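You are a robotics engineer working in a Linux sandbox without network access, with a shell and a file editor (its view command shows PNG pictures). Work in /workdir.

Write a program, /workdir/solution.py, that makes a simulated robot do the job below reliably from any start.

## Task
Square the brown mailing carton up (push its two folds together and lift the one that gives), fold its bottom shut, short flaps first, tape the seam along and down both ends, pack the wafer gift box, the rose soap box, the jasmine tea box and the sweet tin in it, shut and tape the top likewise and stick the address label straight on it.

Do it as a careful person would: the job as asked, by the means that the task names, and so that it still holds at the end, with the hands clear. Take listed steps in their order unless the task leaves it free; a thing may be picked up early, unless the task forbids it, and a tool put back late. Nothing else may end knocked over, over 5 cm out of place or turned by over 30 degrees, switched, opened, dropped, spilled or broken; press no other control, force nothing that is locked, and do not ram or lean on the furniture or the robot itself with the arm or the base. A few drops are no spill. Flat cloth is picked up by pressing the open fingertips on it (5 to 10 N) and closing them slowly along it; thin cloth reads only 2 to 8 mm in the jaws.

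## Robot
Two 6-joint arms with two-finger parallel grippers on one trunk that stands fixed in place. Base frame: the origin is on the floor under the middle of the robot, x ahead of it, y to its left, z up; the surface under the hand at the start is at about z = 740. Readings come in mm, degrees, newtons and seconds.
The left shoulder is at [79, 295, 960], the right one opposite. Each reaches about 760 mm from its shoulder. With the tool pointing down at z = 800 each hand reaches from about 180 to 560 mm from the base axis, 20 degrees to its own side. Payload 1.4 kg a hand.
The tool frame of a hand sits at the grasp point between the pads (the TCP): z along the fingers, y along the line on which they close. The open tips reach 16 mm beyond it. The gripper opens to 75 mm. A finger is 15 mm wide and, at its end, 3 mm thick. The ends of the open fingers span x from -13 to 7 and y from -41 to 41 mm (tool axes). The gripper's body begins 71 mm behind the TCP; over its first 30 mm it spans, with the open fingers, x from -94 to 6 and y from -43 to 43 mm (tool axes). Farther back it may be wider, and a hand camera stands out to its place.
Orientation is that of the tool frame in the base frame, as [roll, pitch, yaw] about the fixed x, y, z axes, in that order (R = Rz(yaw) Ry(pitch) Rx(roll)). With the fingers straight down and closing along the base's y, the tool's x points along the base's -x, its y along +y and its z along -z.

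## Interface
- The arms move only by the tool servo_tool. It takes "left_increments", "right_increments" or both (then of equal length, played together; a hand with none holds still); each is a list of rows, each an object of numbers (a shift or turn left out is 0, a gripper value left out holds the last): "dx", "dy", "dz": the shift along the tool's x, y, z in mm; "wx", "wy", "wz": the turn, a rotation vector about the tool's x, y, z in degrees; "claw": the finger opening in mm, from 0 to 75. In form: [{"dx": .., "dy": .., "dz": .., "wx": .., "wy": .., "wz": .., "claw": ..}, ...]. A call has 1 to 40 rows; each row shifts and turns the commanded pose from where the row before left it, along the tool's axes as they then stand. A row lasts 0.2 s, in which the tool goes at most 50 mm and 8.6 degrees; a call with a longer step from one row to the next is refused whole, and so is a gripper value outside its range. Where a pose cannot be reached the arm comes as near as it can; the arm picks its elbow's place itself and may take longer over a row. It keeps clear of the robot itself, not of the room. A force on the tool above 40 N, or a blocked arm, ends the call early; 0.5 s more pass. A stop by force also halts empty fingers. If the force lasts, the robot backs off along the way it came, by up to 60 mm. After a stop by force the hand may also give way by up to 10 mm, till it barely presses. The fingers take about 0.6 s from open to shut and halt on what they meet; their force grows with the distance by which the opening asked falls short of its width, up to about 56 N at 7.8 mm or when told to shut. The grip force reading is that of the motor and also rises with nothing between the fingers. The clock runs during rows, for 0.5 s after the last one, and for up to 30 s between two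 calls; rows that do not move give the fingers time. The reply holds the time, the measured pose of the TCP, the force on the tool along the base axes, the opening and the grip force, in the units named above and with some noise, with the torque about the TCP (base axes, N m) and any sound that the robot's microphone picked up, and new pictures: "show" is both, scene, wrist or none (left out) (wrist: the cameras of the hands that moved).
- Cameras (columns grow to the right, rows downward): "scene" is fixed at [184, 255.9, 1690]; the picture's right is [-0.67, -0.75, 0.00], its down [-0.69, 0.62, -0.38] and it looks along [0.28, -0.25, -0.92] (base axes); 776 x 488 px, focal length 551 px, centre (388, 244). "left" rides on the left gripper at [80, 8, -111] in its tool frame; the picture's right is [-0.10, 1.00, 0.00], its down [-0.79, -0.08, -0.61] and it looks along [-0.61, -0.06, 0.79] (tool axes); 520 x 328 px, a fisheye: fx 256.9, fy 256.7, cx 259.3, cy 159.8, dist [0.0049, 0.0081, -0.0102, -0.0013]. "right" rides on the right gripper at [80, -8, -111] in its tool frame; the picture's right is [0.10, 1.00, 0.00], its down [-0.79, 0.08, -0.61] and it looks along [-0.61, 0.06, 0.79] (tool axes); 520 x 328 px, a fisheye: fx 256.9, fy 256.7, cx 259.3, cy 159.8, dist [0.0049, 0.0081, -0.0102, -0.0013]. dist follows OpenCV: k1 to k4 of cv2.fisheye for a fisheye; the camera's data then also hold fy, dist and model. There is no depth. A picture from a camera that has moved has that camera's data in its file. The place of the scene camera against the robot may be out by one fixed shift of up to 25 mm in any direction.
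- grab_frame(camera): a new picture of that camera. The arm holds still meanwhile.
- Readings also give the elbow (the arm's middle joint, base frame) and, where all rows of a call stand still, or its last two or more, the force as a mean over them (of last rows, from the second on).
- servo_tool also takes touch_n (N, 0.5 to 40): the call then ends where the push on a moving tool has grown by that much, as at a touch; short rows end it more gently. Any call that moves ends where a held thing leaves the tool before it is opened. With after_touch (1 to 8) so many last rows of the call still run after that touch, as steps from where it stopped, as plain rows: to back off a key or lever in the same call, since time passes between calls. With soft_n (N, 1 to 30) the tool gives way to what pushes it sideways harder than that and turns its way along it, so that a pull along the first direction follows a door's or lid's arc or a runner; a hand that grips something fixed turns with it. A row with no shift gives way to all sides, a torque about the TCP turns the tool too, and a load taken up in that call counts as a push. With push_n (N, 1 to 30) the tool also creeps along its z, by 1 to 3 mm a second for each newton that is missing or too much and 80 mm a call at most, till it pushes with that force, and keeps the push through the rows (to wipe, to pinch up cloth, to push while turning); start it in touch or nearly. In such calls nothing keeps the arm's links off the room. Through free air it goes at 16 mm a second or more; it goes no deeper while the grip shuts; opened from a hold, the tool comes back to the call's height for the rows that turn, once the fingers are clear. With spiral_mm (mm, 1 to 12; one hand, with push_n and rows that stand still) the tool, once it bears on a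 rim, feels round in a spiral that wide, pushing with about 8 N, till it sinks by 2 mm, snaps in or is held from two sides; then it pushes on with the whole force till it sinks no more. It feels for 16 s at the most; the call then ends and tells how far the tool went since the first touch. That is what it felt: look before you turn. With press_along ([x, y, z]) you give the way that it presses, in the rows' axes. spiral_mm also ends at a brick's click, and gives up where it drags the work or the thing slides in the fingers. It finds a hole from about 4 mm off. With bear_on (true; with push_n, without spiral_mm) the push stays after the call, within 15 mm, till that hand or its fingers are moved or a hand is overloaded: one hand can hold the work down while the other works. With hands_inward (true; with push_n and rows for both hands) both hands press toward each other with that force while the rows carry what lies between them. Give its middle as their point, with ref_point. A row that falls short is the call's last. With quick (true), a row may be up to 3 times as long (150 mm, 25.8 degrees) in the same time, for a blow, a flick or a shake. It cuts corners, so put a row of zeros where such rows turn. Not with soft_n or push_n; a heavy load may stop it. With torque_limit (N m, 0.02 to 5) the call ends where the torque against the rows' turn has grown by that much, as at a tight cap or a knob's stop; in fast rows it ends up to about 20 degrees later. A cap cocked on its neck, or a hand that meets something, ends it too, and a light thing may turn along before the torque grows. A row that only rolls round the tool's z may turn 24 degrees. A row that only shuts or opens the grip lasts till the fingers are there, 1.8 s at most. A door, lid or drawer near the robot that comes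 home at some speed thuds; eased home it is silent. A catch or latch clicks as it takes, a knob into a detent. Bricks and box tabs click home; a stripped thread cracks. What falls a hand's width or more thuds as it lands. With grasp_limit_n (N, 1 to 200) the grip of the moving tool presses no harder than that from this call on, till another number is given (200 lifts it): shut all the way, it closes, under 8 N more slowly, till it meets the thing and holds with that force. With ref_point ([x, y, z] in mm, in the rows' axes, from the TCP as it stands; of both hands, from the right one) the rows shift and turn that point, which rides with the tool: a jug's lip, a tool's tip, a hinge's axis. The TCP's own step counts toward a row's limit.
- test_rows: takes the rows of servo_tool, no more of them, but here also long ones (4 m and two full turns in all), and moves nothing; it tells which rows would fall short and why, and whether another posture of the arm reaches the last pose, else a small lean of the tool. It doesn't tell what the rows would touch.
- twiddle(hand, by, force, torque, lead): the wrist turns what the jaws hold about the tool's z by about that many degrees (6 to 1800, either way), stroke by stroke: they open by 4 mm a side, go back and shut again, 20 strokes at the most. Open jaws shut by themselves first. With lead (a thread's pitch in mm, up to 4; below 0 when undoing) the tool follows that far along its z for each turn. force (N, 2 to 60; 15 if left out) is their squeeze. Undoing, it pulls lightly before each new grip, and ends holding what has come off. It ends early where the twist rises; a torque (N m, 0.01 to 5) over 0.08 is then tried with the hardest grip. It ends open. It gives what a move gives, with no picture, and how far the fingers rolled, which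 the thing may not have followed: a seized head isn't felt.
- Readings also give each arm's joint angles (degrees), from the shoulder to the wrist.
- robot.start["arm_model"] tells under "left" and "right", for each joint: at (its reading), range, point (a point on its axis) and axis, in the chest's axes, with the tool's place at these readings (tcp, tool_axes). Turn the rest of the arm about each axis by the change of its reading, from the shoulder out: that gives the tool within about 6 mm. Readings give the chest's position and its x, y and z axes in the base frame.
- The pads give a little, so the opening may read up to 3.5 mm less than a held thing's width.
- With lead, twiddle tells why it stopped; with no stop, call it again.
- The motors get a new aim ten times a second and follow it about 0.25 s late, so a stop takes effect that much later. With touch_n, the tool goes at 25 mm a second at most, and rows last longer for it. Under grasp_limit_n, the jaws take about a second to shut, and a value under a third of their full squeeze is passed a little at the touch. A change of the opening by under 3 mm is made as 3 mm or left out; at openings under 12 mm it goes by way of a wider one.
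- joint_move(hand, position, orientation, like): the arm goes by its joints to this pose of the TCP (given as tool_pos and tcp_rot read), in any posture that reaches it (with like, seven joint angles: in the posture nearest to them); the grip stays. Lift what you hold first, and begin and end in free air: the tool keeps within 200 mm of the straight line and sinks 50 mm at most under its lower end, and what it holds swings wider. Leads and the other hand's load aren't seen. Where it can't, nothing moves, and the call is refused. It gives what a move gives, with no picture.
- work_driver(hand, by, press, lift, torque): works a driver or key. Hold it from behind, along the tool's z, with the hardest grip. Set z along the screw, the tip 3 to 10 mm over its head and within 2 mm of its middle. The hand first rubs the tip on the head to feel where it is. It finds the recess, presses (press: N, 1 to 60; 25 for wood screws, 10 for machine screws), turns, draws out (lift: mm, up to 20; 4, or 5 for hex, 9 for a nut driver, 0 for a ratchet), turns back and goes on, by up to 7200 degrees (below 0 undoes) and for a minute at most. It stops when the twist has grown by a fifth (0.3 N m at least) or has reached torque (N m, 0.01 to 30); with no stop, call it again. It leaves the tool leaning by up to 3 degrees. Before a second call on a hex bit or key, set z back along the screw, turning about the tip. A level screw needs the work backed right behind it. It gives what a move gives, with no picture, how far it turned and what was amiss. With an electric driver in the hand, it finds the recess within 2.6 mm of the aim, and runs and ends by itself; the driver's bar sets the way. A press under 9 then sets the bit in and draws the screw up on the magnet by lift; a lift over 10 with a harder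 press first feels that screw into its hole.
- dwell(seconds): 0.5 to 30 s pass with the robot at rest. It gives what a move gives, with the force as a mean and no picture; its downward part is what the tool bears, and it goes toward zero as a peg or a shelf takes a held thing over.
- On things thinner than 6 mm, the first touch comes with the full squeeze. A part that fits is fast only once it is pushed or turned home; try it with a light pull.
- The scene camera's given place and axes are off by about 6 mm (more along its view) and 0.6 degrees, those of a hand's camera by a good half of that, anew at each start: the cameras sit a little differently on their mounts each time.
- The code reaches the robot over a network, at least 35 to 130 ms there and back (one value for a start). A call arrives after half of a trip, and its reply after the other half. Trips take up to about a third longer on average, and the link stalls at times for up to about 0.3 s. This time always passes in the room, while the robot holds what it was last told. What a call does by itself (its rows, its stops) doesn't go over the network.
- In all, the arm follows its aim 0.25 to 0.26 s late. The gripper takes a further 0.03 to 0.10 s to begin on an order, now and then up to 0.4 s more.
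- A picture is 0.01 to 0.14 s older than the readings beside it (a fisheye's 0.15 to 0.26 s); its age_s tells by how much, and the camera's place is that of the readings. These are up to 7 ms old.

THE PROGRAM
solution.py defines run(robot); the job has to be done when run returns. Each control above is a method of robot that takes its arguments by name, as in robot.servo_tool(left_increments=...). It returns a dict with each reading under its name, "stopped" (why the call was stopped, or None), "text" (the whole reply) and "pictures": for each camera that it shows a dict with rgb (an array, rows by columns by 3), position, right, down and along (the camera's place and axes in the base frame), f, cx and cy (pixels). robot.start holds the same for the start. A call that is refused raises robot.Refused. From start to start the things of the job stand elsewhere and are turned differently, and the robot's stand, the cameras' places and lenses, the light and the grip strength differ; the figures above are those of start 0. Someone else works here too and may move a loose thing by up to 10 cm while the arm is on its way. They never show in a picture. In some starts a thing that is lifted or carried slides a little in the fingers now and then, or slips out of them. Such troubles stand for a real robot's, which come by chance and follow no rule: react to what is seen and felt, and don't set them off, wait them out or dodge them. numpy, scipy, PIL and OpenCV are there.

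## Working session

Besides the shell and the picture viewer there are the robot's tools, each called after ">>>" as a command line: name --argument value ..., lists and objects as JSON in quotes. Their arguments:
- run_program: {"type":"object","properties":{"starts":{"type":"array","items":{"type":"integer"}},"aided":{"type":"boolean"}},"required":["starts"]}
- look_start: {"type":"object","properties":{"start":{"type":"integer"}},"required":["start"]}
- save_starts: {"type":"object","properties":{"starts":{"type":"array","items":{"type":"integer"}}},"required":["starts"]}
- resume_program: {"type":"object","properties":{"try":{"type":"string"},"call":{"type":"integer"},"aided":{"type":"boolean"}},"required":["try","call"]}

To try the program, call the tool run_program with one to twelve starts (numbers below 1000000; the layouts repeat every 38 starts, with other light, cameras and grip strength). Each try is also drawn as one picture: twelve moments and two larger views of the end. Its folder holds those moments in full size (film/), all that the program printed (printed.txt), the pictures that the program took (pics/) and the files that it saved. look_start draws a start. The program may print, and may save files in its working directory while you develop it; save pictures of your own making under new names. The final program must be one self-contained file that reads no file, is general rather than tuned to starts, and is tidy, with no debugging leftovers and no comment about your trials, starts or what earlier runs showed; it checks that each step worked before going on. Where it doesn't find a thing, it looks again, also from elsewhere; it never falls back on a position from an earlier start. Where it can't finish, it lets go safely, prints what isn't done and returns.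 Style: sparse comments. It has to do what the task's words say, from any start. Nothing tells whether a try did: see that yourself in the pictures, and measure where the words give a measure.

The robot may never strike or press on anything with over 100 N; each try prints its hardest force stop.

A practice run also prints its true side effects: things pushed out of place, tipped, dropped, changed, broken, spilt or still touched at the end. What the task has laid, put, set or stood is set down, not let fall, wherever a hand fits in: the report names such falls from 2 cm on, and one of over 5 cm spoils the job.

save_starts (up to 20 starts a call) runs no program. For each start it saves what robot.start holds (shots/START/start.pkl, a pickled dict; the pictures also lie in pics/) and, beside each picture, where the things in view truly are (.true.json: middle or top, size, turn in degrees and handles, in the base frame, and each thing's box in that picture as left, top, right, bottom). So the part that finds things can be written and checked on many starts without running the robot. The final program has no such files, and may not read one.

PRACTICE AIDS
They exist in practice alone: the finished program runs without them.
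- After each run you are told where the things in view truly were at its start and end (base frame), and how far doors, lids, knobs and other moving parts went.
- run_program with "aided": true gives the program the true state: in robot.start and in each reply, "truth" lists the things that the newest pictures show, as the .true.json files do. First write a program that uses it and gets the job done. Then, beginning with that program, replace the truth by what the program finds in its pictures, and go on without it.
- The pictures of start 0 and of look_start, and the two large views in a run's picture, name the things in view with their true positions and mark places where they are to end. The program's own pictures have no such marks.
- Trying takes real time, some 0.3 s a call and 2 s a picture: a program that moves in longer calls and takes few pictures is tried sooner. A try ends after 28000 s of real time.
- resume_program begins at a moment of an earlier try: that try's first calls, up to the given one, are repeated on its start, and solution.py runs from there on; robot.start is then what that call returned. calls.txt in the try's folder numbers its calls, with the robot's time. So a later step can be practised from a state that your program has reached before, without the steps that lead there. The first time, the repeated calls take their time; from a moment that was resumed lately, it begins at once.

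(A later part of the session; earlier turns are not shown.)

View /workdir/v/a.png

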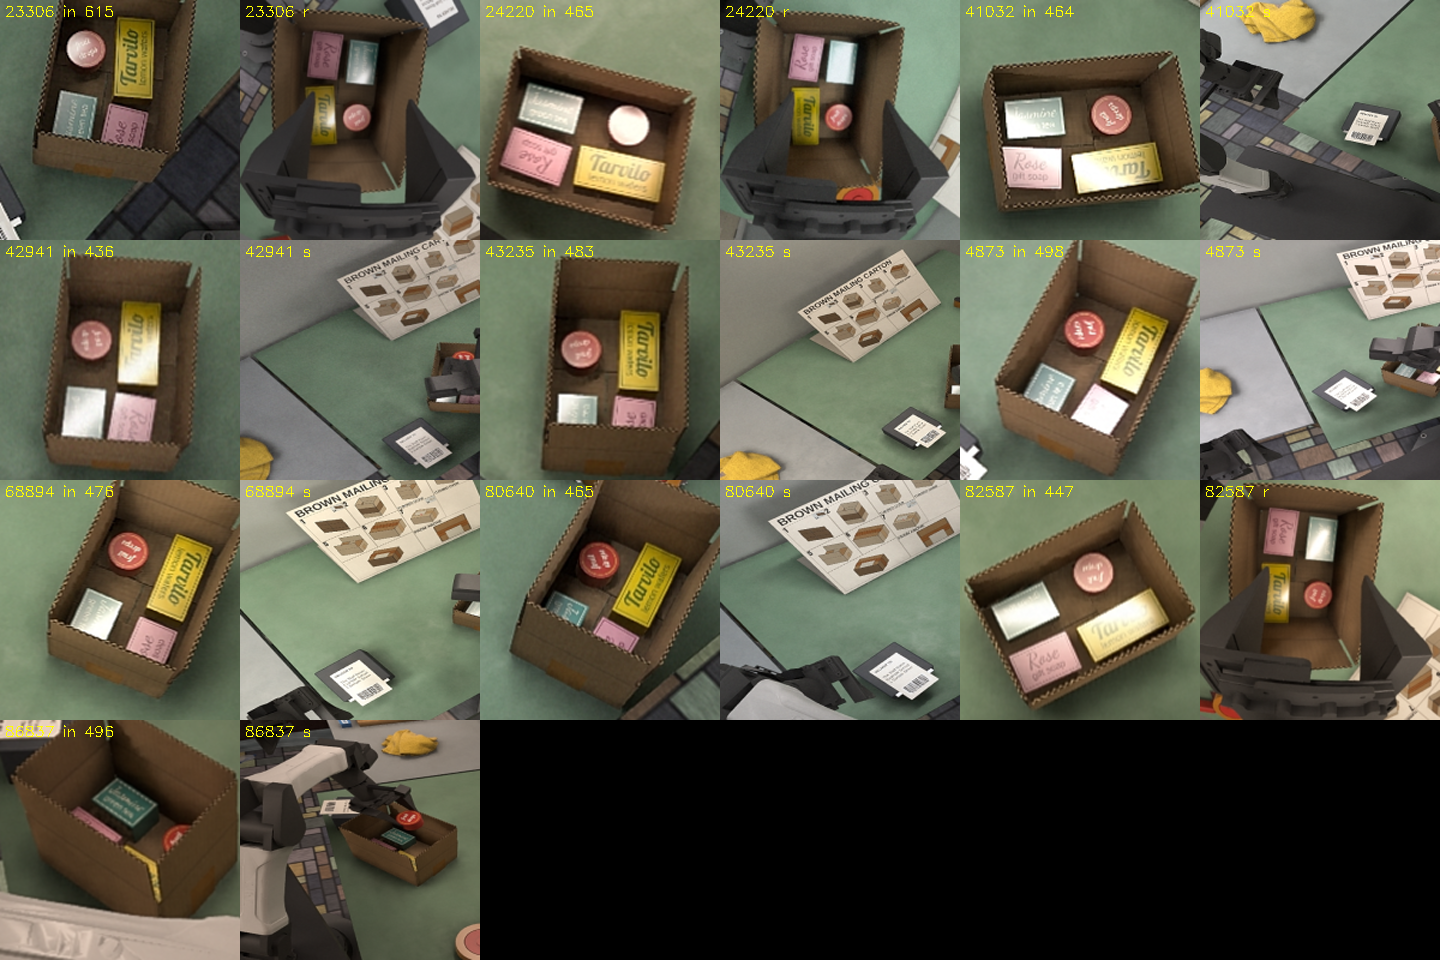

